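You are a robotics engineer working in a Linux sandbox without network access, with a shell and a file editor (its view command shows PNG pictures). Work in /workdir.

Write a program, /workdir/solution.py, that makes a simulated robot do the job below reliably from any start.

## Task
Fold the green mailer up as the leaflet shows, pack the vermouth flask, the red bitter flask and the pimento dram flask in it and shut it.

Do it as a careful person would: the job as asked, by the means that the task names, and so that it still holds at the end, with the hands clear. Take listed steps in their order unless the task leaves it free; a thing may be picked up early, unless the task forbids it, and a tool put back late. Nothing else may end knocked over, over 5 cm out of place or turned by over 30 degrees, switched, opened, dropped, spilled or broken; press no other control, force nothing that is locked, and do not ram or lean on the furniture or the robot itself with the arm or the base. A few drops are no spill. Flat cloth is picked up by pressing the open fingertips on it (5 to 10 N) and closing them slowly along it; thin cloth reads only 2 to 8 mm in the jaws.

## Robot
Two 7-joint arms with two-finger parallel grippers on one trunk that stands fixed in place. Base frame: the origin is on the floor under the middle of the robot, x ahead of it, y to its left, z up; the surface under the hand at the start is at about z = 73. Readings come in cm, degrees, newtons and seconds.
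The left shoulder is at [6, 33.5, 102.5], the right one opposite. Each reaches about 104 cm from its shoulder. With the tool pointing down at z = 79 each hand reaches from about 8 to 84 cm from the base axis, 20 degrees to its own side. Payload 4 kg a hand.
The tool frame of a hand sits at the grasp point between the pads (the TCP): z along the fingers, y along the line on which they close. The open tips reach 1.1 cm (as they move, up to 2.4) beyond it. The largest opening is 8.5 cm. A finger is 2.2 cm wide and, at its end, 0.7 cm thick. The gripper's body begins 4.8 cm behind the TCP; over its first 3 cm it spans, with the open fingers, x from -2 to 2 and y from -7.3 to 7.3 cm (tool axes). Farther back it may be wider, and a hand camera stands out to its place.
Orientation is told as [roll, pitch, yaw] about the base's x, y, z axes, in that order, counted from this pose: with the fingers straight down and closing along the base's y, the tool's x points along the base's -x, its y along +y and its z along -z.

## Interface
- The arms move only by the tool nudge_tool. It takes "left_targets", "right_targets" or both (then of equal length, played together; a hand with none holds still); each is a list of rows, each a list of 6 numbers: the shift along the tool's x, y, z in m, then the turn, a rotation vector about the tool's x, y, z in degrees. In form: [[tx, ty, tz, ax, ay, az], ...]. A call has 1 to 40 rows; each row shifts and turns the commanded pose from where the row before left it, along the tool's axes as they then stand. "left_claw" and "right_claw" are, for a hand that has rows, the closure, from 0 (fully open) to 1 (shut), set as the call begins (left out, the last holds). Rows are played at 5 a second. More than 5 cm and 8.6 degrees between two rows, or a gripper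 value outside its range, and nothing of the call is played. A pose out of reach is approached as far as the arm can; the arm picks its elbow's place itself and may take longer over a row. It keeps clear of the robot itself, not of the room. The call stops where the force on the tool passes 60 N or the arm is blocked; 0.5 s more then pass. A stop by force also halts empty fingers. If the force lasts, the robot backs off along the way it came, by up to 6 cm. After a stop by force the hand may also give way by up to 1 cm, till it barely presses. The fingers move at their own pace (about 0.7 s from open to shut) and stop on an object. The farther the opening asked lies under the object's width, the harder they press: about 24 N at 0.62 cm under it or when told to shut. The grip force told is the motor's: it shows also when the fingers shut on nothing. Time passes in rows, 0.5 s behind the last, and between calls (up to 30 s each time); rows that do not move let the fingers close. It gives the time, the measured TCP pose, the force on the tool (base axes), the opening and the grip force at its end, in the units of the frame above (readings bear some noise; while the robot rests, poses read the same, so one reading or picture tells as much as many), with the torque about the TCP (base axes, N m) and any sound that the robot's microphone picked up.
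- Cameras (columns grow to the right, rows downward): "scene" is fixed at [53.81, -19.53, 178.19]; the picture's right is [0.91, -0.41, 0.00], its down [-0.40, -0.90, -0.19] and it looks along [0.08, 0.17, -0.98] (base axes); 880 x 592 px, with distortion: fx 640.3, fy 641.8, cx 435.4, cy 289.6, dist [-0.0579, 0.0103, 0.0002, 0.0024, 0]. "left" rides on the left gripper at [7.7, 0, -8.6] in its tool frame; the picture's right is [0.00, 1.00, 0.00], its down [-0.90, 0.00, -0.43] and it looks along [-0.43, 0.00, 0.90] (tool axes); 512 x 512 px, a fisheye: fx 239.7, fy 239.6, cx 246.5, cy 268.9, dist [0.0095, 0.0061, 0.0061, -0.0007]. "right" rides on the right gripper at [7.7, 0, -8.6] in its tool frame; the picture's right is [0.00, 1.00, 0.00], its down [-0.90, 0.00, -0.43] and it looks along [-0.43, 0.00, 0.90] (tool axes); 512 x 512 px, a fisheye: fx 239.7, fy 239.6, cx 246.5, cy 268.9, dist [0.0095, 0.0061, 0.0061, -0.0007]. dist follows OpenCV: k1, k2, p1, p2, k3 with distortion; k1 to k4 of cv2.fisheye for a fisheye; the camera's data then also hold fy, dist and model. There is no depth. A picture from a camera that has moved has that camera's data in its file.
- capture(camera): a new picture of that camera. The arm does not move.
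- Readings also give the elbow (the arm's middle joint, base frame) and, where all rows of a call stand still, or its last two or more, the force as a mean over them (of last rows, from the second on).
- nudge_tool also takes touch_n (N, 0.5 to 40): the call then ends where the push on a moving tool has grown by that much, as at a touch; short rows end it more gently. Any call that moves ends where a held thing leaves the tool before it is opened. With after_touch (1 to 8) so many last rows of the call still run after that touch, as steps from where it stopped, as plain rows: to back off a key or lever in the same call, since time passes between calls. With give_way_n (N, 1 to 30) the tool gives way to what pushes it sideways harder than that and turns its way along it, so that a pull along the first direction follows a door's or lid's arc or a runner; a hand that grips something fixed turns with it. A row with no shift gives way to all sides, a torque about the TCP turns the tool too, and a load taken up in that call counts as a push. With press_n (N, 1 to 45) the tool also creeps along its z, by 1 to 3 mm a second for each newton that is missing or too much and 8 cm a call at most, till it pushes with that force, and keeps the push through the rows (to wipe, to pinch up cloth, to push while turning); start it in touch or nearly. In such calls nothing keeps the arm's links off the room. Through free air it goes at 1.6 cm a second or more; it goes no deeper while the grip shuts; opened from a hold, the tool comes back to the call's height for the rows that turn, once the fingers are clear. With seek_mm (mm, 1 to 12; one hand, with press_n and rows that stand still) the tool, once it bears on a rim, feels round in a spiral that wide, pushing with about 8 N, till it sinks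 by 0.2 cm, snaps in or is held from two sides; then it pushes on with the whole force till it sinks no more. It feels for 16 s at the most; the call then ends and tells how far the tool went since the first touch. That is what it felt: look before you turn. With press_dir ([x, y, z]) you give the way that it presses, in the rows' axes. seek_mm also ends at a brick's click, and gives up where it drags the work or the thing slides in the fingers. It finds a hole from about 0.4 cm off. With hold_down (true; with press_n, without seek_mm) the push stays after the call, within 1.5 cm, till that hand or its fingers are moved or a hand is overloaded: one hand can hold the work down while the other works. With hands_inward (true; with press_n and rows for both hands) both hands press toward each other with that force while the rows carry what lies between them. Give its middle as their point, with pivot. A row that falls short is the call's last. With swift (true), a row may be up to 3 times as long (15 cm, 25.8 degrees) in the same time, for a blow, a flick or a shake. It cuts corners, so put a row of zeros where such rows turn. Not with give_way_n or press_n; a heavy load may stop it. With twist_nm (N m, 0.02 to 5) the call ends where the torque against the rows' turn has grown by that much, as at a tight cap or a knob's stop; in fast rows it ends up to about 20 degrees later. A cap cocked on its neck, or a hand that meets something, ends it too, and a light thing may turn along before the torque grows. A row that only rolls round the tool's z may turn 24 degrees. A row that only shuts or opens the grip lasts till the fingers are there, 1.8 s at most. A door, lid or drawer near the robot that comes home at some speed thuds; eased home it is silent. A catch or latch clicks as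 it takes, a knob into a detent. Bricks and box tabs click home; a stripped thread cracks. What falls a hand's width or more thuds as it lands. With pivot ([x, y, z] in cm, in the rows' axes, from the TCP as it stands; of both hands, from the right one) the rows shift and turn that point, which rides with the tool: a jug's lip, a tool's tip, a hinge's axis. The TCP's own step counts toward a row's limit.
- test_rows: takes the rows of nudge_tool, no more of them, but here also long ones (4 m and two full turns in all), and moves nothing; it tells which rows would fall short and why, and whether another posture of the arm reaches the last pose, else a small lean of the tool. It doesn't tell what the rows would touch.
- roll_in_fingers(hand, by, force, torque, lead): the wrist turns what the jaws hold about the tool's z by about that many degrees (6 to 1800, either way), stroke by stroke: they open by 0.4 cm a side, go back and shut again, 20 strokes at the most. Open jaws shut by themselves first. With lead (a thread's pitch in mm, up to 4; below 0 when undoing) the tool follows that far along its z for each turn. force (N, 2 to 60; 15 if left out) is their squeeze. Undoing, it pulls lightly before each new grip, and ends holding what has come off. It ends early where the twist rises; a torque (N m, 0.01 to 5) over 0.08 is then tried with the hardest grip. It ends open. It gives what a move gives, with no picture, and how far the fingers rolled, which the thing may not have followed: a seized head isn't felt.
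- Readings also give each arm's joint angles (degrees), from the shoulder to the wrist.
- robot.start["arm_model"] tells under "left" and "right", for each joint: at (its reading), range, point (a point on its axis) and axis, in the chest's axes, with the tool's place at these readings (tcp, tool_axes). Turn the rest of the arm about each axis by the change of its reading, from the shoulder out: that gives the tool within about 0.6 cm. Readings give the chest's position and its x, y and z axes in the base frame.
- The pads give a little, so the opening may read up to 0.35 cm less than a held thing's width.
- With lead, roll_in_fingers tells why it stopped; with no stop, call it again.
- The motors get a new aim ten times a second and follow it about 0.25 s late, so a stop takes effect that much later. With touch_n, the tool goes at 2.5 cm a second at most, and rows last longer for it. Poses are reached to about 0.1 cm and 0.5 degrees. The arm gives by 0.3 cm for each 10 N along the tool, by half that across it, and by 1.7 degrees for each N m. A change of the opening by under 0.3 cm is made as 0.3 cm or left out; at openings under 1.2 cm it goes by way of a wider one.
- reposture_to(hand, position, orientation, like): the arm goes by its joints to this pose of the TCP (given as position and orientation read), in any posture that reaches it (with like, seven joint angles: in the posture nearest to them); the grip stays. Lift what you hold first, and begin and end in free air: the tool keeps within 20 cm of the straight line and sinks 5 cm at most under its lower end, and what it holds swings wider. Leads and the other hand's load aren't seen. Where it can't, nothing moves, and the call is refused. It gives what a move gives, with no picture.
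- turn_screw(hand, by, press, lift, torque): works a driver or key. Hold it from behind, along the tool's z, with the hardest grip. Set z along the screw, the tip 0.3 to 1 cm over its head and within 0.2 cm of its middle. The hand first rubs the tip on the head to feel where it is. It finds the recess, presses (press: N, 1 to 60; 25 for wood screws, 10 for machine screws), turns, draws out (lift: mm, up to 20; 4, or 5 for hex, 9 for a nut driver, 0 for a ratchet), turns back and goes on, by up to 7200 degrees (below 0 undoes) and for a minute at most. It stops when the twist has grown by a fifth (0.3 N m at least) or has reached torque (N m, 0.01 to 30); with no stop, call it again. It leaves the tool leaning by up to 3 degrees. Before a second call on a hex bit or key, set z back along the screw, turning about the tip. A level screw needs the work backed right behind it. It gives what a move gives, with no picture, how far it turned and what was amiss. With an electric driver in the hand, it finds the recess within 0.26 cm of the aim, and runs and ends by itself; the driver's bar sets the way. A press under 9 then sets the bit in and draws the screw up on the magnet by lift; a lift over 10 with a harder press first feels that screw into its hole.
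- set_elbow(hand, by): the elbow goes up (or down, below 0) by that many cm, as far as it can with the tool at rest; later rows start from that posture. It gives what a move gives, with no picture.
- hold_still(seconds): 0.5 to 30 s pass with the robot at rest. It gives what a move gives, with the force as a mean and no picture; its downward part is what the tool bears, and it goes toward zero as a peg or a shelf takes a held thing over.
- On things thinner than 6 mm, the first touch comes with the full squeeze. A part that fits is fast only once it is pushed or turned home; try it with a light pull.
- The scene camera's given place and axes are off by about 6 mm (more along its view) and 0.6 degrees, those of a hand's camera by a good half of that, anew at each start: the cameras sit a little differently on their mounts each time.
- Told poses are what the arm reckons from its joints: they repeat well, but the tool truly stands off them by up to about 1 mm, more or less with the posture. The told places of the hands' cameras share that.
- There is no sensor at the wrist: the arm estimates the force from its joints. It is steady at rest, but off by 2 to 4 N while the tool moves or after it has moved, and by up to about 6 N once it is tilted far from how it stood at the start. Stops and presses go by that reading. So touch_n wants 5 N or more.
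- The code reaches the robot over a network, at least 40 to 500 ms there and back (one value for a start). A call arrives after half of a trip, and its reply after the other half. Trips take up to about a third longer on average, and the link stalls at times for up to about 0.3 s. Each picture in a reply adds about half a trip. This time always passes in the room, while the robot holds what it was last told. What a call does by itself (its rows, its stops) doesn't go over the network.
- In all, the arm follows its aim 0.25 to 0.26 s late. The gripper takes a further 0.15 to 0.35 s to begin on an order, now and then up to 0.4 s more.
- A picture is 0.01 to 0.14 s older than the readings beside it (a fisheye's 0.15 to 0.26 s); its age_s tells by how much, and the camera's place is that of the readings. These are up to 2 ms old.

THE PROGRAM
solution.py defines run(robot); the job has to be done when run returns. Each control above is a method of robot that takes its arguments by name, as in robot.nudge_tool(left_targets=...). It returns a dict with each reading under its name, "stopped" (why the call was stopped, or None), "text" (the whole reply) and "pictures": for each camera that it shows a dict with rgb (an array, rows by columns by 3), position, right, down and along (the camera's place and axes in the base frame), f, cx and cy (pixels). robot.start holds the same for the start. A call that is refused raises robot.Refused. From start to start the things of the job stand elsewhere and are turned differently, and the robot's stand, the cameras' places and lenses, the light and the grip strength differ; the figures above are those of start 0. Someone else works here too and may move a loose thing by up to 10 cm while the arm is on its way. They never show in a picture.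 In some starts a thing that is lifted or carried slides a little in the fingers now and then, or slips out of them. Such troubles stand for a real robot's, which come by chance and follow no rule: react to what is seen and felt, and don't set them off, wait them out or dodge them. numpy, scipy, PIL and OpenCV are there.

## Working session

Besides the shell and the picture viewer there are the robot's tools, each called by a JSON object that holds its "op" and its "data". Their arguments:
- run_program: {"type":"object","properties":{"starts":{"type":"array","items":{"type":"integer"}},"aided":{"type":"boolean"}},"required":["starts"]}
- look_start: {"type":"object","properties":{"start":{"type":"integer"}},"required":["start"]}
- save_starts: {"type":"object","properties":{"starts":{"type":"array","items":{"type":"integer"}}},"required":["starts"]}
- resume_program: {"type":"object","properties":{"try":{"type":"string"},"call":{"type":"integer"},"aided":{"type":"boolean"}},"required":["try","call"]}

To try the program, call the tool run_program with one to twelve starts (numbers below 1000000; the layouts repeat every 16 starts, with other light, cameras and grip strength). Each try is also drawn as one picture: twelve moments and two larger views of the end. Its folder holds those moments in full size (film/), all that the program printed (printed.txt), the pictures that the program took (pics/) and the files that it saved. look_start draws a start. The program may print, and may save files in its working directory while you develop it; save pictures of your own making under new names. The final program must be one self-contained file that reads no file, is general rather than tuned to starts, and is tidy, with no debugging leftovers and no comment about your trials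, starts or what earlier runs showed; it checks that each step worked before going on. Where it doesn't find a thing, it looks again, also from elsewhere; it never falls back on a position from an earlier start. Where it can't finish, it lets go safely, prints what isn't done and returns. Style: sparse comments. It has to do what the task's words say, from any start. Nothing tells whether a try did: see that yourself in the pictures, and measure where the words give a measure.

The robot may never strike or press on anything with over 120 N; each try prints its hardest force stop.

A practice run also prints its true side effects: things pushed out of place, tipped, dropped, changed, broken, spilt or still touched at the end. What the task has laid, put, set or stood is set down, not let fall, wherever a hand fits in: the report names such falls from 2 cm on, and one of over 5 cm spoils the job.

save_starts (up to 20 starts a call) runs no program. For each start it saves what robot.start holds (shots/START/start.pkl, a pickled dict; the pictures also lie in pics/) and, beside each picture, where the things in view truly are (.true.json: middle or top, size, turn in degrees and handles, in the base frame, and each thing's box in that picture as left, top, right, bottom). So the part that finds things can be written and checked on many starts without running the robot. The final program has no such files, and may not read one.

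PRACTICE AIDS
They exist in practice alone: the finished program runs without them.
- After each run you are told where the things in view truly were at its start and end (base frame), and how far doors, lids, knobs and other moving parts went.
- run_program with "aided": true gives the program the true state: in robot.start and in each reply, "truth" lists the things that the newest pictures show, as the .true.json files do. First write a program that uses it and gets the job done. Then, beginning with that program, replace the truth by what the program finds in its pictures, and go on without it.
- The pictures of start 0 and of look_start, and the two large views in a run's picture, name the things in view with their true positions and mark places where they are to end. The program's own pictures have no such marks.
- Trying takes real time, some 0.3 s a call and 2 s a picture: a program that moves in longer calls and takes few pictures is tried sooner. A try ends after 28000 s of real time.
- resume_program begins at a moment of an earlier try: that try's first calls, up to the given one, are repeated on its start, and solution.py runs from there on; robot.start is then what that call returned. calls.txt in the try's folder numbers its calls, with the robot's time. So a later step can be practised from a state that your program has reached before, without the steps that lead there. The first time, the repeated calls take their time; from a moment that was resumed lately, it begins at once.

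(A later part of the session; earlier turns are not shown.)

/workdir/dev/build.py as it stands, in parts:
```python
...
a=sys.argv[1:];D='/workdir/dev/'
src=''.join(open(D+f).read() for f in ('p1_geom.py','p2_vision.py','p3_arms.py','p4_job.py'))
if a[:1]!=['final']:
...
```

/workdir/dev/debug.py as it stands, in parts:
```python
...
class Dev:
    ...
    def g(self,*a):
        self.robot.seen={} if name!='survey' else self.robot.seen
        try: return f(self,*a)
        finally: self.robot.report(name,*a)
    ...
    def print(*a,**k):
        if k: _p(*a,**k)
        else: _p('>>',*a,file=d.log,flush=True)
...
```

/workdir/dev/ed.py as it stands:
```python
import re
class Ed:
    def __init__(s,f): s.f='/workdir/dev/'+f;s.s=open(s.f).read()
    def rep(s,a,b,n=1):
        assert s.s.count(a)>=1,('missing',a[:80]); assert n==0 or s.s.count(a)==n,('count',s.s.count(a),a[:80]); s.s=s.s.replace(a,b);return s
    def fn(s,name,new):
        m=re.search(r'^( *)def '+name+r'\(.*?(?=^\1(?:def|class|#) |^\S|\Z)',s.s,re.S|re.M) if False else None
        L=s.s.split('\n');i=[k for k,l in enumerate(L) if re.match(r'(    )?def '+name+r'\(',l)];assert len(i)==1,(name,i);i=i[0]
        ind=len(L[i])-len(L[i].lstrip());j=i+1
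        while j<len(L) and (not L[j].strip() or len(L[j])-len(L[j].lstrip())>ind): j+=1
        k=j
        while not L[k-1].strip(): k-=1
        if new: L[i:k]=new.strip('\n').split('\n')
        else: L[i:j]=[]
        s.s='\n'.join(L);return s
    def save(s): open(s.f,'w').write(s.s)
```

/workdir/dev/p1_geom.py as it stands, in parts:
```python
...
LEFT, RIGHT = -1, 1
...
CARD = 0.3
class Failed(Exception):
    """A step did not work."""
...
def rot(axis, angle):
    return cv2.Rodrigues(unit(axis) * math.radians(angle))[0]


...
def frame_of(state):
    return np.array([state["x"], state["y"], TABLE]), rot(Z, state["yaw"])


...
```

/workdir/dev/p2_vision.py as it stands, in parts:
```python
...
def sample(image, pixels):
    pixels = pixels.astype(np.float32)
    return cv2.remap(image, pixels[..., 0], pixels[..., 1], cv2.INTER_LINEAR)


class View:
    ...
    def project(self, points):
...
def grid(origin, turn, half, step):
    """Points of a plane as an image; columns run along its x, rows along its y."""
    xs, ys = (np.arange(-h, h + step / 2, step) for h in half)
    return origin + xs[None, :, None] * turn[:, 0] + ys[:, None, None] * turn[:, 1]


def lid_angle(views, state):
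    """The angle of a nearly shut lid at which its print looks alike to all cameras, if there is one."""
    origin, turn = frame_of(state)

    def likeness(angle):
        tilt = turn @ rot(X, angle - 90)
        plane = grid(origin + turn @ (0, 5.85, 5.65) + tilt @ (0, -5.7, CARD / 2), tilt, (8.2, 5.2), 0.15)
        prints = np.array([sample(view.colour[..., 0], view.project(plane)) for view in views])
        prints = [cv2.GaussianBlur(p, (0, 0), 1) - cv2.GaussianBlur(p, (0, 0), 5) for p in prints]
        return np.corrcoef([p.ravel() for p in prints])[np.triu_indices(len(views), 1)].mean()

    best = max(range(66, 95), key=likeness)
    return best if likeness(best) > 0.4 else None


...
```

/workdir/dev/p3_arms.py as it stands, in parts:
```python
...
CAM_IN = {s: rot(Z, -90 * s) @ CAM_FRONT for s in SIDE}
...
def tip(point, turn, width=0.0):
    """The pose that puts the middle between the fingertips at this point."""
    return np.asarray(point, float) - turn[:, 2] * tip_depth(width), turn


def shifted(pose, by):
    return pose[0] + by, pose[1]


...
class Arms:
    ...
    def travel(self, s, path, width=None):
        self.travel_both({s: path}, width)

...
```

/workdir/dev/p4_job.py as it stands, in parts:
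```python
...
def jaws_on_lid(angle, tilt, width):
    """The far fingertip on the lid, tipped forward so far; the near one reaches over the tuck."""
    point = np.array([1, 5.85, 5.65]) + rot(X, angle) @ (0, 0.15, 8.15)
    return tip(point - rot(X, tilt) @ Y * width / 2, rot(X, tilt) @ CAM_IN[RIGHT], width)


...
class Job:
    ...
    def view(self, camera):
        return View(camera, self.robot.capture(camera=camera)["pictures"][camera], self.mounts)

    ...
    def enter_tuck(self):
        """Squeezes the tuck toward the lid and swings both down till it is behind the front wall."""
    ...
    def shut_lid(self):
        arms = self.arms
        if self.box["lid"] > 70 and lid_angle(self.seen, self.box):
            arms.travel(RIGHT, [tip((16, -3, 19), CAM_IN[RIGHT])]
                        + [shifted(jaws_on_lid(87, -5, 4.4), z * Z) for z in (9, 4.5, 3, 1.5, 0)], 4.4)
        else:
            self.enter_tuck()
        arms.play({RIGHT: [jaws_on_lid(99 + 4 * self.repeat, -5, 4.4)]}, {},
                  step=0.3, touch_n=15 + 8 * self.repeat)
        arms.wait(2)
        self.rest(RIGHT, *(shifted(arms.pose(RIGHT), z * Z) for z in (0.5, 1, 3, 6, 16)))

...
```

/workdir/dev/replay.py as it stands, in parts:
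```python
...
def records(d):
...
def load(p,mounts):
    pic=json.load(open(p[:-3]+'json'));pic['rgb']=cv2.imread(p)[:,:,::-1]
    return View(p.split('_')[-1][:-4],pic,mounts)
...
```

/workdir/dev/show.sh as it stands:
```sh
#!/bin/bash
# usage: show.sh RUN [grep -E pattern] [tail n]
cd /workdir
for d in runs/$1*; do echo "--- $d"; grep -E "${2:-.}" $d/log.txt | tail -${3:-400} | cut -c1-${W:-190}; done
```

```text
truly, at the start (base frame, cm): green mailer middle [47.1, 15.0, 73.2], turned -89.0 degrees; vermouth flask middle [33.7, -3.2, 74.1], turned -114.0 degrees; green mailer inside top [47.5, 15.0, 73.3], turned -89.0 degrees; red bitter flask middle [33.7, -14.1, 74.1], turned 62.0 degrees; pimento dram flask middle [51.3, -11.5, 74.1], turned -7.0 degrees; green mailer left outer wall middle [46.8, 27.6, 73.2], turned to 0.0 degrees (shut 90.0, open 0.0); green mailer left wall top middle [46.7, 30.6, 73.2], turned to -0.0 degrees (shut 90.0, open 0.0); green mailer left inner wall middle [46.7, 33.7, 73.2], turned to 0.0 degrees (shut 90.0, open 0.0); green mailer left back ear middle [55.3, 27.2, 73.2], turned to -0.0 degrees (shut 90.0, open 0.0); green mailer left front ear middle [38.3, 26.9, 73.2], turned to -0.0 degrees (shut 90.0, open 0.0); green mailer right inner wall middle [47.5, -3.7, 73.2], turned to 0.0 degrees (shut 90.0, open 0.0); green mailer back wall middle [55.8, 15.2, 73.2], turned to -0.1 degrees (shut 90.0, open 0.0); green mailer front wall middle [38.5, 14.8, 73.2], turned to -0.0 degrees (shut 90.0, open 0.0); green mailer left lid wing middle [64.1, 26.1, 73.1], turned to 0.0 degrees (shut 90.0, open 0.0); green mailer right wall top middle [47.4, -0.7, 73.2], turned to -0.0 degrees (shut 90.0, open 0.0); green mailer lid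 middle [64.2, 15.3, 73.1], turned to 0.0 degrees (shut 90.0, open 0.0)
truly, at the end (base frame, cm): green mailer left wall top middle [45.4, 22.9, 78.6], turned to 93.6 degrees (shut 90.0, open 0.0); green mailer right wall top middle [45.6, 3.8, 78.6], turned to 92.6 degrees (shut 90.0, open 0.0); green mailer left outer wall middle [45.3, 23.2, 75.9], turned to 89.5 degrees (shut 90.0, open 0.0); green mailer left lid wing middle [45.3, 21.9, 76.4], turned to 94.8 degrees (shut 90.0, open 0.0); green mailer left inner wall middle [45.4, 22.5, 75.9], turned to 85.6 degrees (shut 90.0, open 0.0); green mailer right outer wall middle [45.6, 3.5, 75.9], turned to 89.5 degrees (shut 90.0, open 0.0); green mailer right lid wing middle [45.5, 4.8, 76.4], turned to 94.1 degrees (shut 90.0, open 0.0); green mailer right inner wall middle [45.6, 4.2, 75.9], turned to 86.7 degrees (shut 90.0, open 0.0); green mailer lid middle [45.5, 13.3, 78.4], turned to 91.1 degrees (shut 90.0, open 0.0); green mailer front wall middle [39.5, 13.3, 75.9], turned to 89.2 degrees (shut 90.0, open 0.0); green mailer tuck flap middle [39.8, 13.3, 75.8], turned to 88.5 degrees (shut 90.0, open 0.0); green mailer back wall middle [51.3, 13.4, 75.9], turned to 91.2 degrees (shut 90.0, open 0.0)
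truly, parts that move: green mailer left outer wall turns from 90 (shut) to 0 (open) degrees: 0 at the start, -0.1 to 90.5 on the way, 89.5 at the end; green mailer left wall top turns from 90 (shut) to 0 (open) degrees: -0 at the start, -0 to 99.4 on the way, 93.6 at the end; green mailer left inner wall turns from 90 (shut) to 0 (open) degrees: 0 at the start, 0 to 109.3 on the way, 85.6 at the end; green mailer left back ear turns from 90 (shut) to 0 (open) degrees: -0 at the start, -1.6 to 157.2 on the way, 89.5 at the end; green mailer left front ear turns from 90 (shut) to 0 (open) degrees: -0 at the start, -0 to 154.5 on the way, 89.5 at the end; green mailer right inner wall turns from 90 (shut) to 0 (open) degrees: 0 at the start, 0 to 110.4 on the way, 86.7 at the end; green mailer back wall turns from 90 (shut) to 0 (open) degrees: -0.1 at the start, -0.1 to 135.1 on the way, 91.2 at the end; green mailer front wall turns from 90 (shut) to 0 (open) degrees: -0 at the start, -0 to 133.7 on the way, 89.2 at the end

start 20: the program ran to its end; ended at 861 s after 499 calls; force stops 1, the hardest at 80 N; side effects: none; picture: runs/051_start20/film.png
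truly, at the start (base frame, cm): green mailer middle [45.2, 28.2, 73.2], turned 21.0 degrees; vermouth flask middle [47.0, -16.5, 74.1], turned 95.0 degrees; green mailer inside top [45.0, 28.6, 73.3], turned 21.0 degrees; red bitter flask middle [35.9, -0.2, 74.1], turned -81.0 degrees; pimento dram flask middle [52.6, -2.8, 74.1], turned -92.0 degrees; green mailer right back ear middle [53.4, 40.5, 73.2], turned to -0.0 degrees (shut 90.0, open 0.0); green mailer back wall middle [42.1, 36.3, 73.2], turned to -0.1 degrees (shut 90.0, open 0.0); green mailer right outer wall middle [56.9, 32.7, 73.2], turned to 0.0 degrees (shut 90.0, open 0.0); green mailer right lid wing middle [49.0, 48.2, 73.1], turned to 0.0 degrees (shut 90.0, open 0.0); green mailer right wall top middle [59.8, 33.8, 73.2], turned to -0.0 degrees (shut 90.0, open 0.0); green mailer lid middle [39.0, 44.2, 73.1], turned to 0.0 degrees (shut 90.0, open 0.0); green mailer right inner wall middle [62.6, 34.9, 73.2], turned to 0.0 degrees (shut 90.0, open 0.0); green mailer right front ear middle [59.5, 24.5, 73.2], turned to -0.0 degrees (shut 90.0, open 0.0); green mailer front wall middle [48.2, 20.1, 73.2], turned to -0.0 degrees (shut 90.0, open 0.0); green mailer tuck flap middle [36.2, 51.8, 73.2], turned to -0.0 degrees (shut 90.0, open 0.0); green mailer left back ear middle [30.8, 31.9, 73.2], turned to -0.0 degrees (shut 90.0, open 0.0)
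truly, at the end (base frame, cm): green mailer left wall top middle [40.0, 29.9, 78.6], turned to 94.7 degrees (shut 90.0, open 0.0); green mailer left outer wall middle [39.8, 30.2, 75.9], turned to 89.5 degrees (shut 90.0, open 0.0); green mailer left lid wing middle [40.3, 29.0, 76.4], turned to 93.2 degrees (shut 90.0, open 0.0); green mailer left inner wall middle [40.1, 29.6, 75.9], turned to 84.6 degrees (shut 90.0, open 0.0); green mailer right wall top middle [47.5, 12.4, 78.6], turned to 92.5 degrees (shut 90.0, open 0.0); green mailer lid middle [43.8, 21.2, 78.4], turned to 90.9 degrees (shut 90.0, open 0.0); green mailer right outer wall middle [47.7, 12.1, 75.9], turned to 89.5 degrees (shut 90.0, open 0.0); green mailer right lid wing middle [47.1, 13.2, 76.4], turned to 91.6 degrees (shut 90.0, open 0.0); green mailer right inner wall middle [47.4, 12.8, 75.9], turned to 86.8 degrees (shut 90.0, open 0.0); green mailer back wall middle [49.1, 23.5, 75.9], turned to 91.4 degrees (shut 90.0, open 0.0); green mailer front wall middle [38.3, 18.8, 75.9], turned to 89.0 degrees (shut 90.0, open 0.0)
truly, parts that move: green mailer right back ear turns from 90 (shut) to 0 (open) degrees: -0 at the start, -1.4 to 158.5 on the way, 89.5 at the end; green mailer back wall turns from 90 (shut) to 0 (open) degrees: -0.1 at the start, -0.1 to 135.1 on the way, 91.4 at the end; green mailer right outer wall turns from 90 (shut) to 0 (open) degrees: 0 at the start, -0.2 to 90.6 on the way, 89.5 at the end; green mailer right lid wing turns from 90 (shut) to 0 (open) degrees: 0 at the start, 0 to 156.7 on the way, 91.6 at the end; green mailer right wall top turns from 90 (shut) to 0 (open) degrees: -0 at the start, -0.1 to 97.9 on the way, 92.5 at the end; green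 mailer lid turns from 90 (shut) to 0 (open) degrees: 0 at the start, -7.9 to 91.5 on the way, 90.9 at the end; green mailer right inner wall turns from 90 (shut) to 0 (open) degrees: 0 at the start, 0 to 110.1 on the way, 86.8 at the end; green mailer right front ear turns from 90 (shut) to 0 (open) degrees: -0 at the start, -0 to 160.7 on the way, 89.5 at the end

start 21: the program ran to its end; ended at 835 s after 404 calls; force stops 0; side effects: none; picture: runs/051_start21/film.png
truly, at the start (base frame, cm): green mailer middle [31.8, 4.0, 73.2], turned -91.0 degrees; vermouth flask middle [27.8, -17.6, 74.4], turned 39.0 degrees; green mailer inside top [32.2, 3.9, 73.3], turned -91.0 degrees; red bitter flask middle [41.3, -31.2, 74.1], turned 80.0 degrees; pimento dram flask middle [47.4, -20.8, 74.1], turned 16.0 degrees; green mailer left lid wing middle [49.2, 14.4, 73.2], turned to 0.0 degrees (shut 90.0, open 0.0); green mailer lid middle [48.9, 3.7, 73.2], turned to 0.0 degrees (shut 90.0, open 0.0); green mailer tuck flap middle [57.1, 3.5, 73.1], turned to 0.0 degrees (shut 90.0, open 0.0); green mailer left back ear middle [40.5, 15.9, 73.2], turned to 0.0 degrees (shut 90.0, open 0.0); green mailer back wall middle [40.5, 3.8, 73.2], turned to -0.0 degrees (shut 90.0, open 0.0); green mailer right lid wing middle [48.9, -7.0, 73.2], turned to 0.0 degrees (shut 90.0, open 0.0); green mailer left outer wall middle [32.0, 16.6, 73.2], turned to -0.0 degrees (shut 90.0, open 0.0); leaflet middle [81.0, 3.4, 86.3], turned -88.0 degrees; green mailer left wall top middle [32.0, 19.6, 73.2], turned to -0.0 degrees (shut 90.0, open 0.0); green mailer left inner wall middle [32.1, 22.7, 73.2], turned to -0.0 degrees (shut 90.0, open 0.0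); green mailer right back ear middle [40.1, -8.3, 73.2], turned to -0.0 degrees (shut 90.0, open 0.0)
truly, at the end (base frame, cm): green mailer right wall top middle [42.7, 4.8, 78.6], turned to 93.3 degrees (shut 90.0, open 0.0); green mailer left wall top middle [41.7, 23.8, 78.6], turned to 92.6 degrees (shut 90.0, open 0.0); green mailer right outer wall middle [42.8, 4.5, 75.9], turned to 89.5 degrees (shut 90.0, open 0.0); green mailer right lid wing middle [42.7, 5.8, 76.4], turned to 93.7 degrees (shut 90.0, open 0.0); green mailer right inner wall middle [42.7, 5.2, 75.9], turned to 85.9 degrees (shut 90.0, open 0.0); green mailer left outer wall middle [41.7, 24.2, 75.9], turned to 89.5 degrees (shut 90.0, open 0.0); green mailer left lid wing middle [41.7, 22.9, 76.4], turned to 93.4 degrees (shut 90.0, open 0.0); green mailer left inner wall middle [41.7, 23.5, 75.9], turned to 86.7 degrees (shut 90.0, open 0.0); green mailer lid middle [42.3, 14.3, 78.4], turned to 91.1 degrees (shut 90.0, open 0.0); green mailer front wall middle [36.3, 14.0, 75.9], turned to 89.2 degrees (shut 90.0, open 0.0); green mailer back wall middle [48.1, 14.7, 75.9], turned to 91.2 degrees (shut 90.0, open 0.0); leaflet middle [81.0, 3.4, 86.3], turned -88.0 degrees
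truly, parts that move: green mailer left lid wing turns from 90 (shut) to 0 (open) degrees: 0 at the start, 0 to 160.7 on the way, 93.4 at the end; green mailer lid turns from 90 (shut) to 0 (open) degrees: 0 at the start, -7.8 to 91.2 on the way, 91.1 at the end; green mailer tuck flap turns from 90 (shut) to 0 (open) degrees: 0 at the start, 0 to 118.6 on the way, 88.4 at the end; green mailer left back ear turns from 90 (shut) to 0 (open) degrees: 0 at the start, -1.9 to 153.9 on the way, 89.5 at the end; green mailer back wall turns from 90 (shut) to 0 (open) degrees: -0 at the start, -0 to 135.3 on the way, 91.2 at the end; green mailer right lid wing turns from 90 (shut) to 0 (open) degrees: 0 at the start, 0 to 159.4 on the way, 93.7 at the end; green mailer left outer wall turns from 90 (shut) to 0 (open) degrees: -0 at the start, -0 to 90.5 on the way, 89.5 at the end; green mailer left wall top turns from 90 (shut) to 0 (open) degrees: -0 at the start, -0 to 99.4 on the way, 92.6 at the end

start 26: the program ran to its end; ended at 737 s after 425 calls; force stops 0; side effects: none; picture: runs/051_start26/film.png
truly, at the start (base frame, cm): green mailer middle [42.4, 12.7, 73.2], turned -72.0 degrees; vermouth flask middle [40.4, -4.3, 74.4], turned -95.0 degrees; green mailer inside top [42.7, 12.8, 73.3], turned -72.0 degrees; red bitter flask middle [34.0, -14.1, 74.1], turned -118.0 degrees; pimento dram flask middle [56.2, -8.3, 74.1], turned -45.0 degrees; green mailer back wall middle [50.6, 15.3, 73.2], turned to -0.0 degrees (shut 90.0, open 0.0); green mailer lid middle [58.7, 17.9, 73.2], turned to 0.0 degrees (shut 90.0, open 0.0); green mailer left back ear middle [46.8, 26.8, 73.2], turned to 0.0 degrees (shut 90.0, open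 0.0); green mailer left lid wing middle [55.6, 28.2, 73.1], turned to 0.0 degrees (shut 90.0, open 0.0); green mailer left outer wall middle [38.5, 24.7, 73.2], turned to -0.0 degrees (shut 90.0, open 0.0); green mailer left wall top middle [37.6, 27.7, 73.2], turned to -0.0 degrees (shut 90.0, open 0.0); green mailer tuck flap middle [66.4, 20.4, 73.1], turned to 0.0 degrees (shut 90.0, open 0.0); green mailer right back ear middle [54.2, 3.8, 73.2], turned to -0.0 degrees (shut 90.0, open 0.0); green mailer right lid wing middle [62.1, 7.8, 73.2], turned to 0.0 degrees (shut 90.0, open 0.0); green mailer left inner wall middle [36.7, 30.5, 73.2], turned to -0.0 degrees (shut 90.0, open 0.0); green mailer front wall middle [34.1, 10.1, 73.2], turned to 0.0 degrees (shut 90.0, open 0.0)
truly, at the end (base frame, cm): green mailer middle [43.6, 12.9, 73.1], turned -82.0 degrees; green mailer left wall top middle [42.3, 22.3, 78.6], turned to 93.3 degrees (shut 90.0, open 0.0); green mailer right wall top middle [44.8, 3.4, 78.6], turned to 92.6 degrees (shut 90.0, open 0.0); green mailer left outer wall middle [42.3, 22.7, 75.9], turned to 89.5 degrees (shut 90.0, open 0.0); green mailer right outer wall middle [44.9, 3.1, 75.9], turned to 89.5 degrees (shut 90.0, open 0.0); green mailer left lid wing middle [42.4, 21.4, 76.4], turned to 92.9 degrees (shut 90.0, open 0.0); green mailer left inner wall middle [42.4, 21.9, 75.9], turned to 85.9 degrees (shut 90.0, open 0.0); green mailer right lid wing middle [44.7, 4.3, 76.4], turned to 92.4 degrees (shut 90.0, open 0.0); green mailer right inner wall middle [44.8, 3.8, 75.9], turned to 86.7 degrees (shut 90.0, open 0.0); green mailer lid middle [43.6, 12.9, 78.4], turned to 91.0 degrees (shut 90.0, open 0.0); green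 mailer front wall middle [37.7, 12.1, 75.9], turned to 89.2 degrees (shut 90.0, open 0.0); green mailer tuck flap middle [38.0, 12.1, 75.8], turned to 88.5 degrees (shut 90.0, open 0.0); green mailer back wall middle [49.4, 13.7, 75.9], turned to 91.3 degrees (shut 90.0, open 0.0); leaflet middle [82.2, 29.5, 86.3], turned -90.0 degrees
truly, parts that move: green mailer back wall turns from 90 (shut) to 0 (open) degrees: -0 at the start, -0 to 135 on the way, 91.3 at the end; green mailer lid turns from 90 (shut) to 0 (open) degrees: 0 at the start, -8.1 to 91.1 on the way, 91 at the end; green mailer left back ear turns from 90 (shut) to 0 (open) degrees: 0 at the start, -1.6 to 156 on the way, 89.5 at the end; green mailer left lid wing turns from 90 (shut) to 0 (open) degrees: 0 at the start, 0 to 159.1 on the way, 92.9 at the end; green mailer left outer wall turns from 90 (shut) to 0 (open) degrees: -0 at the start, -0 to 90.5 on the way, 89.5 at the end; green mailer left wall top turns from 90 (shut) to 0 (open) degrees: -0 at the start, -0 to 99.5 on the way, 93.3 at the end; green mailer tuck flap turns from 90 (shut) to 0 (open) degrees: 0 at the start, 0 to 119.5 on the way, 88.5 at the end; green mailer right back ear turns from 90 (shut) to 0 (open) degrees: -0 at the start, -1.4 to 158 on the way, 90 at the end

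start 28: the program ran to its end; ended at 737 s after 436 calls; force stops 0; side effects: none; picture: runs/051_start28/film.png
truly, at the start (base frame, cm): green mailer middle [43.6, 14.4, 73.2], turned -122.0 degrees; vermouth flask middle [40.2, -19.8, 74.1], turned 145.0 degrees; green mailer inside top [44.0, 14.2, 73.3], turned -122.0 degrees; red bitter flask middle [53.8, -7.1, 74.4], turned -6.0 degrees; pimento dram flask middle [53.4, -20.1, 74.1], turned 127.0 degrees; green mailer left back ear middle [57.2, 20.2, 73.2], turned to -0.0 degrees (shut 90.0, open 0.0); green mailer back wall middle [51.0, 9.9, 73.2], turned to -0.0 degrees (shut 90.0, open 0.0); green mailer left outer wall middle [50.3, 25.2, 73.2], turned to 0.0 degrees (shut 90.0, open 0.0); green mailer left wall top middle [51.9, 27.8, 73.2], turned to 0.0 degrees (shut 90.0, open 0.0); green mailer left lid wing middle [64.0, 14.4, 73.2], turned to -0.0 degrees (shut 90.0, open 0.0); green mailer lid middle [58.2, 5.4, 73.2], turned to -0.0 degrees (shut 90.0, open 0.0); green mailer left inner wall middle [53.5, 30.3, 73.2], turned to 0.0 degrees (shut 90.0, open 0.0); green mailer right lid wing middle [52.7, -3.8, 73.1], turned to -0.0 degrees (shut 90.0, open 0.0); green mailer left front ear middle [42.8, 29.2, 73.1], turned to 0.0 degrees (shut 90.0, open 0.0); green mailer front wall middle [36.3, 19.0, 73.2], turned to 0.0 degrees (shut 90.0, open 0.0); green mailer right back ear middle [44.5, -0.3, 73.2], turned to -0.0 degrees (shut 90.0, open 0.0)
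truly, at the end (base frame, cm): green mailer left wall top middle [43.0, 22.5, 78.6], turned to 92.5 degrees (shut 90.0, open 0.0); green mailer right wall top middle [43.2, 3.5, 78.6], turned to 92.7 degrees (shut 90.0, open 0.0); green mailer left outer wall middle [43.0, 22.9, 75.9], turned to 89.5 degrees (shut 90.0, open 0.0); green mailer right outer wall middle [43.2, 3.1, 75.9], turned to 89.5 degrees (shut 90.0, open 0.0); green mailer left lid wing middle [43.0, 21.6, 76.4], turned to 92.8 degrees (shut 90.0, open 0.0); green mailer left inner wall middle [43.0, 22.1, 75.9], turned to 86.7 degrees (shut 90.0, open 0.0); green mailer right lid wing middle [43.2, 4.4, 76.4], turned to 92.0 degrees (shut 90.0, open 0.0); green mailer right inner wall middle [43.2, 3.9, 75.9], turned to 86.6 degrees (shut 90.0, open 0.0); green mailer lid middle [43.1, 13.0, 78.4], turned to 91.1 degrees (shut 90.0, open 0.0); green mailer front wall middle [37.2, 12.9, 75.9], turned to 89.2 degrees (shut 90.0, open 0.0); green mailer tuck flap middle [37.5, 12.9, 75.8], turned to 88.5 degrees (shut 90.0, open 0.0); green mailer back wall middle [48.9, 13.1, 75.9], turned to 91.2 degrees (shut 90.0, open 0.0)
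truly, parts that move: green mailer left back ear turns from 90 (shut) to 0 (open) degrees: -0 at the start, -2 to 157.1 on the way, 89.5 at the end; green mailer back wall turns from 90 (shut) to 0 (open) degrees: -0 at the start, -0 to 135.3 on the way, 91.2 at the end; green mailer left outer wall turns from 90 (shut) to 0 (open) degrees: 0 at the start, 0 to 90.5 on the way, 89.5 at the end; green mailer left wall top turns from 90 (shut) to 0 (open) degrees: 0 at the start, -0.1 to 99.4 on the way, 92.5 at the end; green mailer left lid wing turns from 90 (shut) to 0 (open) degrees: -0 at the start, -0.1 to 160.5 on the way, 92.8 at the end; green mailer lid turns from 90 (shut) to 0 (open) degrees: -0 at the start, -7.2 to 91.1 on the way, 91.1 at the end; green mailer left inner wall turns from 90 (shut) to 0 (open) degrees: 0 at the start, 0 to 108.7 on the way, 86.7 at the end; green mailer right lid wing turns from 90 (shut) to 0 (open) degrees: -0 at the start, -0 to 158.4 on the way, 92 at the end

start 23: the program ran to its end; ended at 790 s after 434 calls; force stops 0; side effects: none; picture: runs/051_start23/film.png
truly, at the start (base frame, cm): green mailer middle [41.5, 22.1, 73.1], turned -82.0 degrees; vermouth flask middle [27.0, -9.0, 74.1], turned -82.0 degrees; green mailer inside top [41.9, 22.2, 73.3], turned -82.0 degrees; red bitter flask middle [36.1, -23.9, 74.1], turned -45.0 degrees; pimento dram flask middle [49.4, -8.9, 74.1], turned -17.0 degrees; green mailer left lid wing middle [57.0, 35.2, 73.1], turned to 0.0 degrees (shut 90.0, open 0.0); green mailer lid middle [58.4, 24.6, 73.1], turned to -0.0 degrees (shut 90.0, open 0.0); green mailer back wall middle [50.0, 23.4, 73.1], turned to -0.0 degrees (shut 90.0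, open 0.0); green mailer left back ear middle [48.1, 35.3, 73.1], turned to 0.0 degrees (shut 90.0, open 0.0); green mailer tuck flap middle [66.5, 25.8, 73.1], turned to -0.0 degrees (shut 90.0, open 0.0); green mailer left outer wall middle [39.6, 34.6, 73.1], turned to -0.0 degrees (shut 90.0, open 0.0); green mailer right lid wing middle [60.1, 14.0, 73.1], turned to 0.0 degrees (shut 90.0, open 0.0); green mailer left wall top middle [39.2, 37.7, 73.1], turned to 0.0 degrees (shut 90.0, open 0.0); green mailer right back ear middle [51.6, 11.4, 73.1], turned to 0.0 degrees (shut 90.0, open 0.0); green mailer left inner wall middle [38.8, 40.7, 73.1], turned to 0.0 degrees (shut 90.0, open 0.0); green mailer right inner wall middle [44.2, 3.6, 73.1], turned to 0.0 degrees (shut 90.0, open 0.0)
truly, at the end (base frame, cm): green mailer middle [42.0, 18.7, 73.1], turned -89.0 degrees; green mailer left wall top middle [41.9, 28.2, 78.6], turned to 92.7 degrees (shut 90.0, open 0.0); green mailer right wall top middle [42.2, 9.1, 78.6], turned to 92.6 degrees (shut 90.0, open 0.0); green mailer left outer wall middle [41.9, 28.5, 75.9], turned to 89.5 degrees (shut 90.0, open 0.0); green mailer left lid wing middle [41.8, 27.2, 76.4], turned to 94.4 degrees (shut 90.0, open 0.0); green mailer left inner wall middle [41.9, 27.8, 75.9], turned to 86.5 degrees (shut 90.0, open 0.0); green mailer right outer wall middle [42.2, 8.8, 75.9], turned to 89.5 degrees (shut 90.0, open 0.0); green mailer right lid wing middle [42.2, 10.1, 76.4], turned to 94.0 degrees (shut 90.0, open 0.0); green mailer right inner wall middle [42.2, 9.5, 75.9], turned to 86.6 degrees (shut 90.0, open 0.0); green mailer lid middle [42.1, 18.7, 78.4], turned to 91.0 degrees (shut 90.0, open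 0.0); green mailer front wall middle [36.1, 18.5, 75.9], turned to 89.1 degrees (shut 90.0, open 0.0); green mailer tuck flap middle [36.4, 18.6, 75.8], turned to 88.6 degrees (shut 90.0, open 0.0); green mailer back wall middle [47.9, 18.8, 75.9], turned to 91.3 degrees (shut 90.0, open 0.0)
truly, parts that move: green mailer left lid wing turns from 90 (shut) to 0 (open) degrees: 0 at the start, 0 to 161 on the way, 94.4 at the end; green mailer lid turns from 90 (shut) to 0 (open) degrees: -0 at the start, -8.9 to 91.1 on the way, 91 at the end; green mailer back wall turns from 90 (shut) to 0 (open) degrees: -0 at the start, -0 to 135.2 on the way, 91.3 at the end; green mailer left back ear turns from 90 (shut) to 0 (open) degrees: 0 at the start, -1.8 to 156.8 on the way, 89.5 at the end; green mailer tuck flap turns from 90 (shut) to 0 (open) degrees: -0 at the start, -0 to 119.8 on the way, 88.6 at the end; green mailer left outer wall turns from 90 (shut) to 0 (open) degrees: -0 at the start, -0 to 90.4 on the way, 89.5 at the end; green mailer right lid wing turns from 90 (shut) to 0 (open) degrees: 0 at the start, 0 to 160.1 on the way, 94 at the end; green mailer left wall top turns from 90 (shut) to 0 (open) degrees: 0 at the start, -0.1 to 98.7 on the way, 92.7 at the end
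```

```bash
cd /workdir; dev/show.sh 051 '>> [^{]|FAILED|END|STOP' 30
```

```text
--- runs/051_start16
>> lid_angle 92
==== END at 450
--- runs/051_start19
>> lid_angle 92
==== END at 416
--- runs/051_start20
>> lid_angle None
>> lid_angle None
462 enter_tuck:1421 r 0.8,-5.5,3.4 f3,3,4 w8.5 |  STOP stopped in row 8 (right hand): the force on the tool passed its limit at 80 N (the readings are from after the stop); the commanded pos
>> a hand was stopped in row 8 (right hand): the force on the tool passed its limit at 80 N (the readings are from after the stop); the commanded pose is now the measured one
>> lid_angle None
>> lid_angle None
>> lid_angle None
==== FAILED Failed('the card does not stay as folded') 
--- runs/051_start21
>> lid_angle 92
==== END at 404
--- runs/051_start23
>> pimento dram flask: the flask is not in the jaws
>> lid_angle 91
==== END at 434
--- runs/051_start24
>> lid_angle 92
==== END at 439
--- runs/051_start25
>> lid_angle 92
==== END at 436
--- runs/051_start26
>> lid_angle 92
==== END at 425
--- runs/051_start27
>> lid_angle 92
==== END at 415
--- runs/051_start28
>> lid_angle 92
==== END at 436
--- runs/051_start30
>> lid_angle 94
==== END at 419
--- runs/051_start31
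>> lid_angle 91
==== END at 422
```

```bash
cd /workdir; sed -n '/==== step 11/,$p' runs/051_start20/log.txt | cut -c1-200 | head -70; ls runs/051_start20/pics | tail -32 | tr '\n' ' '; cat dev/replay.py dev/mont.py
```

```text
==== step 11 from call 425 [-92, 83, -109, 114, 39, 74, 162] [-39, 40, -82, 134, 66, 7, 96]
426 pin_wall:1365 l -10.7,-5.1,8.5 f-1,2,2 w0.0 |  
427 pin_wall:1367 l -10.6,-5.1,7.7 f-3,-1,20 w0.0 |  
## look n=430 t=753 sup 0.95 err 0.08,-0.03,0.2 
431 enter_tuck:1417 r 1.0,2.9,14.7 f0,-2,0 w8.5 |  
432 enter_tuck:1418 r 1.0,-4.0,13.4 f-1,-2,3 w8.5 | L=44 
433 enter_tuck:1421 r 1.0,-3.3,13.5 f-2,-1,0 w7.5 | B=91 
434 enter_tuck:1421 r 1.1,-2.7,13.7 f-1,-1,1 w6.3 |  
435 enter_tuck:1421 r 1.0,-2.2,13.7 f-1,-2,1 w5.3 |  
436 enter_tuck:1421 r 1.0,-2.2,13.7 f-1,1,3 w4.7 | T=85 
437 enter_tuck:1421 r 1.0,-2.3,13.5 f-1,-5,2 w4.0 | L=46 T=99 
438 enter_tuck:1421 r 1.0,-2.2,13.5 f0,-5,1 w3.4 | T=113 LEFT
439 enter_tuck:1421 r 1.0,-2.1,13.4 f2,-7,3 w3.4 | T=115 
440 enter_tuck:1422 r 1.0,-4.5,9.3 f2,-3,2 w3.4 | L=71 T=117 lw=97 
441 unpin:881 l -10.6,-5.2,7.9 f-2,-0,-0 w0.0 | T=115 lw=94 
442 unpin:882 l -21.8,-1.7,22.6 f0,0,1 w0.0 |  
## look n=445 t=776 sup 0.94 err 0.01,-0.00,0.2 L 73/71 T 108/115
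446 enter_tuck:1428 r 1.0,-4.5,9.3 f1,-1,3 w4.0 | T=102 box(40.2,18.1,73.1 y-86 t0) 
447 enter_tuck:1428 r 1.0,-4.6,9.4 f2,-1,-0 w4.4 |  
448 enter_tuck:1429 r 1.0,-4.2,8.8 f-1,-3,4 w4.5 | L=84 T=95 
449 shut_lid:1438 r 1.0,-3.7,7.6 f1,2,13 w4.7 | L=91 T=88 
450 shut_lid:1440 |  
451 shut_lid:1441 r 21.5,-5.0,22.6 f-1,-1,-1 w4.4 |  
## look n=454 t=791 sup 0.97 err -0.01,-0.09,-0.1 L 110/91 T 90/89
>> lid_angle None
>> lid_angle None
455 pin_wall:1365 l -10.7,-5.1,8.6 f-0,2,1 w0.0 |  
456 pin_wall:1367 l -10.6,-5.1,7.7 f-3,1,21 w0.0 |  
## look n=459 t=796 sup 0.97 L 110/91
460 enter_tuck:1417 r 1.0,-5.8,6.2 f5,1,18 w8.6 |  
461 enter_tuck:1418 r 1.0,-4.7,5.6 f10,12,41 w8.4 |  
462 enter_tuck:1421 r 0.8,-5.5,3.4 f3,3,4 w8.5 |  STOP stopped in row 8 (right hand): the force on the tool passed its limit at 80 N (the readings are from after the stop); the commanded pose is now t
>> a hand was stopped in row 8 (right hand): the force on the tool passed its limit at 80 N (the readings are from after the stop); the commanded pose is now the measured one
463 withdraw:835 r 0.8,-10.2,8.3 f3,-1,-1 w8.4 |   stops so far: 1, the hardest at 80 N
464 withdraw:839 r 0.8,-10.1,25.1 f2,-1,-1 w8.4 |   stops so far: 1, the hardest at 80 N
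465 withdraw:842 r 21.3,-5.0,22.7 f1,-0,-1 w8.4 |   stops so far: 1, the hardest at 80 N
466 withdraw:835 l -14.7,-5.1,13.0 f0,2,-1 w0.0 |   stops so far: 1, the hardest at 80 N
467 withdraw:839 l -14.7,-5.0,25.0 f-1,2,1 w0.0 |   stops so far: 1, the hardest at 80 N
468 withdraw:842 l -21.9,-2.0,22.5 f-0,2,1 w0.0 |   stops so far: 1, the hardest at 80 N
## look n=471 t=817 sup 0.97 L 111/91 T 90/89
>> lid_angle None
>> lid_angle None
472 pin_wall:1365 l -10.6,-5.2,8.5 f-1,0,1 w0.0 |   stops so far: 1, the hardest at 80 N
473 pin_wall:1367 l -10.6,-5.3,7.6 f1,-1,22 w0.0 |   stops so far: 1, the hardest at 80 N
## look n=476 t=821 sup 0.97 L 111/91
477 enter_tuck:1417 r 1.0,-5.6,6.1 f4,3,18 w8.6 |   stops so far: 1, the hardest at 80 N
478 enter_tuck:1418 r 0.9,-4.7,5.6 f10,14,41 w8.4 |   stops so far: 1, the hardest at 80 N
479 enter_tuck:1421 r 0.9,-4.1,4.5 f5,16,44 w8.2 g19 |   [-78, 85, -84, 130, 60, 49, 137] [95, 56, 44, 92, 153, -33, -136] right hand out of reach, approached as far as the arm can: row 4 (row 4: the 
480 enter_tuck:1421 r 0.9,-4.3,4.6 f5,15,37 w8.3 g20 |   the right forearm leant on something, up to 19 N stops so far: 1, the hardest at 80 N
481 enter_tuck:1421 r 0.9,-4.2,4.5 f4,13,32 w8.2 g20 |   stops so far: 1, the hardest at 80 N
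482 enter_tuck:1421 r 0.9,-4.2,4.5 f4,13,32 w8.2 g19 |   [-78, 85, -85, 130, 60, 49, 137] [94, 55, 41, 93, 159, -31, -140] right hand out of reach, approached as far as the arm can: row 1 (row 1: the 
483 enter_tuck:1421 r 0.9,-4.2,4.5 f4,14,31 w8.2 g20 |   [-78, 85, -85, 130, 60, 49, 137] [94, 55, 41, 93, 159, -31, -140] right hand out of reach, approached as far as the arm can: row 1 (row 1: the 
484 enter_tuck:1421 r 0.9,-4.2,4.5 f4,13,32 w8.2 g20 |   [-78, 85, -85, 130, 60, 49, 137] [94, 55, 41, 93, 159, -31, -140] right hand out of reach, approached as far as the arm can: row 1 (row 1: the 
485 enter_tuck:1422 r 0.8,-0.6,7.3 f-1,-6,1 w3.5 |   stops so far: 1, the hardest at 80 N
486 unpin:881 l -10.7,-5.2,7.8 f1,2,1 w0.0 |   stops so far: 1, the hardest at 80 N
487 unpin:882 l -21.9,-2.1,22.8 f-2,2,3 w0.0 |   stops so far: 1, the hardest at 80 N
## look n=490 t=841 sup 0.95 L 92/92 T 108/88 lt 90/95 li 90/84
491 enter_tuck:1428 r 1.5,-1.7,6.7 f-1,-10,28 w4.6 |   stops so far: 1, the hardest at 80 N
492 enter_tuck:1428 r 1.4,-1.2,7.2 f-3,-3,5 w4.7 |  LEFT stops so far: 1, the hardest at 80 N
493 enter_tuck:1429 r 1.1,-4.3,8.5 f-1,-0,1 w4.4 |   stops so far: 1, the hardest at 80 N
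494 shut_lid:1438 r 1.0,-3.7,6.1 f-1,2,7 w4.8 |   stops so far: 1, the hardest at 80 N
495 shut_lid:1440 |   stops so far: 1, the hardest at 80 N
496 shut_lid:1441 r 20.2,-14.1,22.5 f-0,-1,-1 w4.4 |   stops so far: 1, the hardest at 80 N
## look n=499 t=860 sup 0.96 L 85/91 T 92/89 lt 90/95 li 90/85
>> lid_angle None
==== FAILED Failed('the card does not stay as folded') 
486_right.json 486_right.png 489_scene.json 489_scene.png 490_left.json 490_left.png 491_right.json 491_right.png 501_scene.json 501_scene.png 502_left.json 502_left.png 503_right.json 503_right.png 506_scene.json 506_scene.png 507_left.json 507_left.png 508_right.json 508_right.png 520_scene.json 520_scene.png 521_left.json 521_left.png 522_right.json 522_right.png 529_scene.json 529_scene.png 530_left.json 530_left.png 531_right.json 531_right.png # replay.py RUNGLOB [n]: re-runs Job.look on the recorded pictures with the current code
from v import *
import re,os
exec(open('/workdir/dev/p3_arms.py').read()+open('/workdir/dev/p4_job.py').read())
src=open('/workdir/dev/debug.py').read();exec(src[src.index('SHORT='):src.index('class Dev')])
def records(d):
    f=open(d+'/looks.pkl','rb');L=[]
    try:
        while True: L.append(pickle.load(f))
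    except EOFError: pass
    files=sorted(p for p in glob.glob(d+'/pics/*.png') if not os.path.basename(p).startswith('000'))
    files.sort(key=lambda p:int(os.path.basename(p).split('_')[0]));i=len(files)-sum(len(l['pics']) for l in L);T={}
    for l in L:
        l['files']=files[i:i+len(l['pics'])];i+=len(l['pics']);T={**T,**l['truth']};l['all']=T
    return L
def load(p,mounts):
    pic=json.load(open(p[:-3]+'json'));pic['rgb']=cv2.imread(p)[:,:,::-1]
    return View(p.split('_')[-1][:-4],pic,mounts)
def redo(prev,l,box=None):
    j=Job.__new__(Job);j.arms=type('A',(),{})();j.mounts=dict(l['mounts']);j.box=dict(box or prev['box']);j.snapped=set()
    for k in l['box']:
        if k.endswith(('top','inner')) or (l['box']['right outer']>80 and k.endswith('ear')): j.box[k]=l['box'][k]
    V=[load(p,j.mounts) for p in l['files'][-3:]];j.views=lambda:V
    try: j.look(*l['guesses'])
    except Failed: pass
    return j,V
if __name__=='__main__':
    for d in sorted(glob.glob('/workdir/runs/'+sys.argv[1]+'*')):
        L=records(d);out=[]
        for prev,l in zip(L,L[1:]):
            if l['tag']!='look' or not l['guesses']: continue
            j,V=redo(prev,l);names={n for g in l['guesses'] for n in g if not n.endswith(('top','inner'))}
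            o=['%s %.0f>%.0f/%.0f'%(SHORT[n],l['box'][n],j.box[n],l['all']['green mailer '+TRUE[n]]['now']) for n in sorted(names) if 'green mailer '+TRUE[n] in l['truth'] and max(abs(x[n]-l['all']['green mailer '+TRUE[n]]['now']) for x in(l['box'],j.box))>5]
            if o: out.append('n%d '%l['n']+' '.join(o))
        print(d[-8:],'; '.join(out),flush=True)
import sys,glob,cv2,numpy as np,os
# usage: mont.py run(or -1) cols scale [crop x0,y0,x1,y1] names...
a=sys.argv[1:]
runs=sorted(glob.glob('/workdir/runs/*'))
d=runs[int(a[0])] if a[0].startswith('-') else glob.glob('/workdir/runs/'+a[0]+'*')[0]
cols=int(a[1]);sc=float(a[2]);a=a[3:]
crop=None
if ',' in a[0]: crop=[int(x) for x in a[0].split(',')];a=a[1:]
fs=[]
for n in a: fs+=sorted(glob.glob(d+'/pics/'+n+'.png')) or sorted(glob.glob(d+'/'+n))
ims=[]
for f in fs:
    im=cv2.imread(f)
    if crop: im=im[crop[1]:crop[3],crop[0]:crop[2]]
    im=cv2.resize(im,None,fx=sc,fy=sc,interpolation=cv2.INTER_CUBIC if sc>1 else cv2.INTER_AREA)
    im=(255*(im/255.)**0.75).astype(np.uint8)
    cv2.putText(im,os.path.basename(f)[:-4],(3,14),0,0.5,(0,255,255),1);ims.append(im)
H=max(i.shape[0] for i in ims);W=max(i.shape[1] for i in ims)
rows=-(-len(ims)//cols);out=np.zeros((rows*H,cols*W,3),np.uint8)
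for k,im in enumerate(ims): out[k//cols*H:k//cols*H+im.shape[0],k%cols*W:k%cols*W+im.shape[1]]=im
cv2.imwrite('/workdir/pics/a.jpg',out,[1,90]);print(d,out.shape)
```

```bash
cd /workdir/dev; cat > lidtest.py <<'EOF'
from replay import *
import itertools
def prints(views,state,angle):
    origin,turn=frame_of(state);tilt = turn @ rot(X, angle - 90)
    plane = grid(origin + turn @ (0, 5.85, 5.65) + tilt @ (0, -5.7, CARD / 2), tilt, (8.2, 5.2), 0.15)
    P = np.array([sample(view.colour[..., 0], view.project(plane)) for view in views])
    return P,[cv2.GaussianBlur(p, (0, 0), 1) - cv2.GaussianBlur(p, (0, 0), 5) for p in P]
def finals():
    for d in sorted(glob.glob('/workdir/runs/046*')+glob.glob('/workdir/runs/051*')):
        L=records(d)
        F=[l for l in L if l['tag']=='look' and any('lid' in g and g.get('lid')==90 for g in l['guesses'])]
        if F: yield d,F[0]
if __name__=='__main__':
    rows=[]
    for d,l in finals():
        V=[load(p,l['mounts']) for p in l['files'][-3:]]
        C=np.array([np.corrcoef([p.ravel() for p in prints(V,l['box'],a)[1]])[np.triu_indices(3,1)] for a in range(66,100)])
        print(d[-11:],'L%.0f'%l['box']['lid'],'mean',66+C.mean(1).argmax(),'%.2f'%C.mean(1).max(),'| pairs sl,sr,lr',66+C.argmax(0),C.max(0).round(2), os.path.basename(l['files'][-1]))
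        P=prints(V,l['box'],91)[0];rows.append(np.hstack([np.clip((p-np.median(p))*600+110,0,255) for p in P]))
    while len(rows)%3: rows.append(rows[0]*0)
    cv2.imwrite('/workdir/pics/a.jpg',np.vstack([np.hstack(rows[i:i+3]) for i in range(0,len(rows),3)]))
EOF
python3 lidtest.py
```

```text
/046_start1 L99 mean 91 0.91 | pairs sl,sr,lr [91 92 91] [0.95 0.94 0.87] 456_right.png
046_start10 L109 mean 91 0.91 | pairs sl,sr,lr [91 92 91] [0.92 0.93 0.89] 455_right.png
046_start11 L103 mean 92 0.90 | pairs sl,sr,lr [91 92 92] [0.9  0.91 0.89] 440_right.png
046_start12 L109 mean 91 0.87 | pairs sl,sr,lr [91 92 91] [0.89 0.93 0.84] 476_right.png
046_start13 L99 mean 91 0.91 | pairs sl,sr,lr [91 91 91] [0.93 0.92 0.9 ] 425_right.png
/046_start2 L107 mean 91 0.89 | pairs sl,sr,lr [91 91 91] [0.94 0.88 0.86] 428_right.png
/046_start4 L109 mean 92 0.93 | pairs sl,sr,lr [92 92 92] [0.95 0.93 0.9 ] 474_right.png
/046_start5 L107 mean 91 0.90 | pairs sl,sr,lr [91 91 91] [0.9  0.94 0.86] 425_right.png
/046_start6 L111 mean 92 0.89 | pairs sl,sr,lr [91 93 92] [0.87 0.96 0.92] 452_right.png
/046_start7 L110 mean 92 0.93 | pairs sl,sr,lr [92 93 92] [0.93 0.94 0.93] 459_right.png
051_start16 L110 mean 92 0.89 | pairs sl,sr,lr [92 93 92] [0.88 0.89 0.91] 483_right.png
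051_start19 L113 mean 92 0.94 | pairs sl,sr,lr [92 92 92] [0.95 0.93 0.93] 449_right.png
051_start20 L110 mean 92 0.25 | pairs sl,sr,lr [70 73 92] [0.08 0.1  0.91] 486_right.png
051_start21 L107 mean 92 0.86 | pairs sl,sr,lr [91 95 92] [0.92 0.93 0.94] 436_right.png
051_start23 L99 mean 91 0.90 | pairs sl,sr,lr [92 91 91] [0.92 0.9  0.89] 466_right.png
051_start24 L102 mean 92 0.68 | pairs sl,sr,lr [90 93 91] [0.88 0.9  0.58] 472_right.png
051_start25 L109 mean 92 0.91 | pairs sl,sr,lr [92 91 92] [0.95 0.92 0.87] 469_right.png
051_start26 L108 mean 92 0.91 | pairs sl,sr,lr [92 93 92] [0.95 0.92 0.9 ] 459_right.png
051_start27 L105 mean 92 0.81 | pairs sl,sr,lr [91 93 92] [0.88 0.95 0.74] 449_right.png
051_start28 L110 mean 92 0.88 | pairs sl,sr,lr [91 92 92] [0.89 0.89 0.89] 468_right.png
051_start30 L117 mean 94 0.90 | pairs sl,sr,lr [94 94 94] [0.9  0.93 0.89] 451_right.png
051_start31 L87 mean 91 0.88 | pairs sl,sr,lr [91 91 91] [0.87 0.94 0.83] 454_right.png[ WARN:0@2.317] global loadsave.cpp:1063 imwrite_ Unsupported depth image for selected encoder is fallbacked to CV_8U.
```

View /workdir/pics/a.jpg

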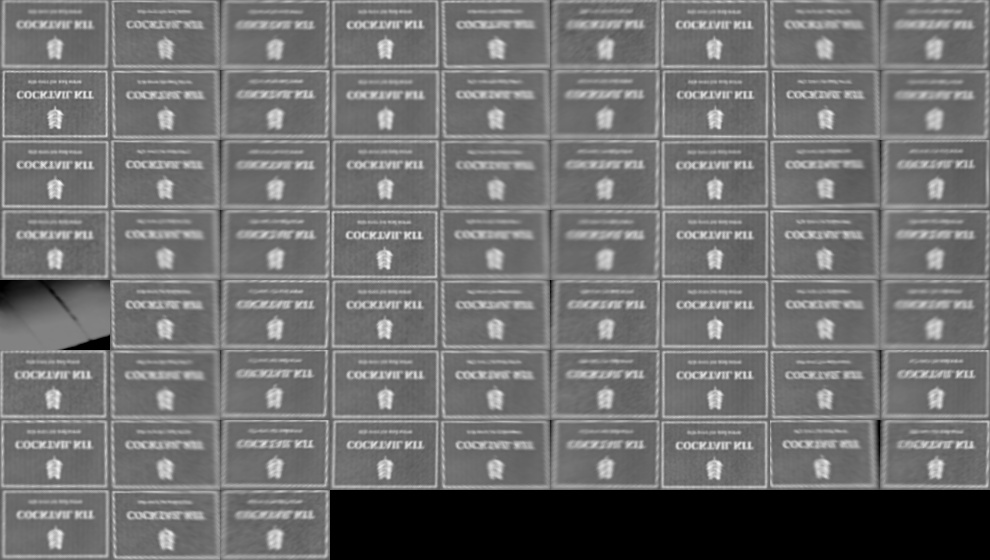

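```bash
cd /workdir/dev; python3 - <<'EOF'
from ed import Ed
Ed('p2_vision.py').rep('''print looks alike to all cameras, if there is one."""''','''print looks alike to the cameras, if there is one."""''').rep('''[np.triu_indices(len(views), 1)].mean()

    best = max(range(66, 95), key=likeness)
    return best if likeness(best) > 0.4 else None''','''[np.triu_indices(len(views), 1)]

    best = max(range(66, 99), key=lambda angle: np.sum(np.maximum(likeness(angle), 0) ** 2))
    return best if likeness(best).max() > 0.5 else None''').save()
Ed('p4_job.py').rep('''        if self.box["lid"] > 70 and lid_angle(self.seen, self.box):
            arms.travel(RIGHT, [tip((16, -3, 19), CAM_IN[RIGHT])]
                        + [shifted(jaws_on_lid(87, -5, 4.4), z * Z) for z in (9, 4.5, 3, 1.5, 0)], 4.4)
        else:
            self.enter_tuck()
''','''        if self.box["lid"] < 70:
            self.enter_tuck()
        elif lid_angle(self.seen, self.box):
            arms.travel(RIGHT, [tip((16, -3, 19), CAM_IN[RIGHT])]
                        + [shifted(jaws_on_lid(87, -5, 4.4), z * Z) for z in (9, 4.5, 3, 1.5, 0)], 4.4)
        else:
            raise Failed("the lid is not made out")
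''').save()
EOF
python3 - <<'EOF'
import sys;sys.path.insert(0,'/workdir/dev')
from lidtest import *
print([lid_angle([load(p,l['mounts']) for p in l['files'][-3:]],l['box']) for d,l in finals()])
EOF
cd ..; for d in runs/051*; do echo -n "${d: -2} "; grep -E "^==== (step|END)" $d/log.txt | awk '{n=($2=="step")?$6:$4; if(NR>1) printf "%d ", n-p; p=n}'; echo -n " | minsup "; grep -E "^## look" $d/log.txt | awk '{print $6}' | sort | head -3 | tr '\n' ' '; echo -n " | reach "; grep -c "out of reach" $d/log.txt | tr '\n' ' '; echo -n " leant "; grep -c "leant" $d/log.txt; done
```

```text
[91, 91, 92, 91, 91, 91, 92, 91, 92, 92, 92, 92, 92, 92, 91, 92, 92, 92, 92, 92, 94, 91]
16 73 33 24 21 21 71 68 64 14 17 14 30  | minsup 0.88 0.91 0.91  | reach 0  leant 0
19 71 29 24 21 21 60 53 64 14 17 14 28  | minsup 0.85 0.86 0.86  | reach 0  leant 0
20 93 29 24 21 21 75 53 64 14 17 14  | minsup 0.89 0.91 0.91  | reach 4  leant 2
21 47 29 24 21 21 71 54 64 14 17 14 28  | minsup 0.92 0.93 0.94  | reach 0  leant 0
23 88 29 24 21 21 61 53 64 14 17 14 28  | minsup 0.88 0.88 0.92  | reach 0  leant 0
24 81 29 24 21 21 71 54 64 14 17 14 29  | minsup 0.81 0.86 0.86  | reach 0  leant 0
25 91 29 24 21 21 60 52 64 14 17 14 29  | minsup 0.90 0.95 0.95  | reach 0  leant 0
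26 67 29 24 21 21 71 55 64 14 17 14 28  | minsup 0.90 0.91 0.92  | reach 0  leant 0
27 67 29 24 21 21 61 53 64 14 17 14 30  | minsup 0.92 0.93 0.94  | reach 0  leant 0
28 81 37 24 21 21 61 54 64 14 17 14 28  | minsup 0.87 0.88 0.90  | reach 0  leant 0
30 71 29 24 21 21 61 54 65 14 17 14 28  | minsup 0.71 0.79 0.82  | reach 1  leant 0
31 71 29 24 21 21 64 54 64 14 17 14 29  | minsup 0.91 0.91 0.91  | reach 0  leant 0
```

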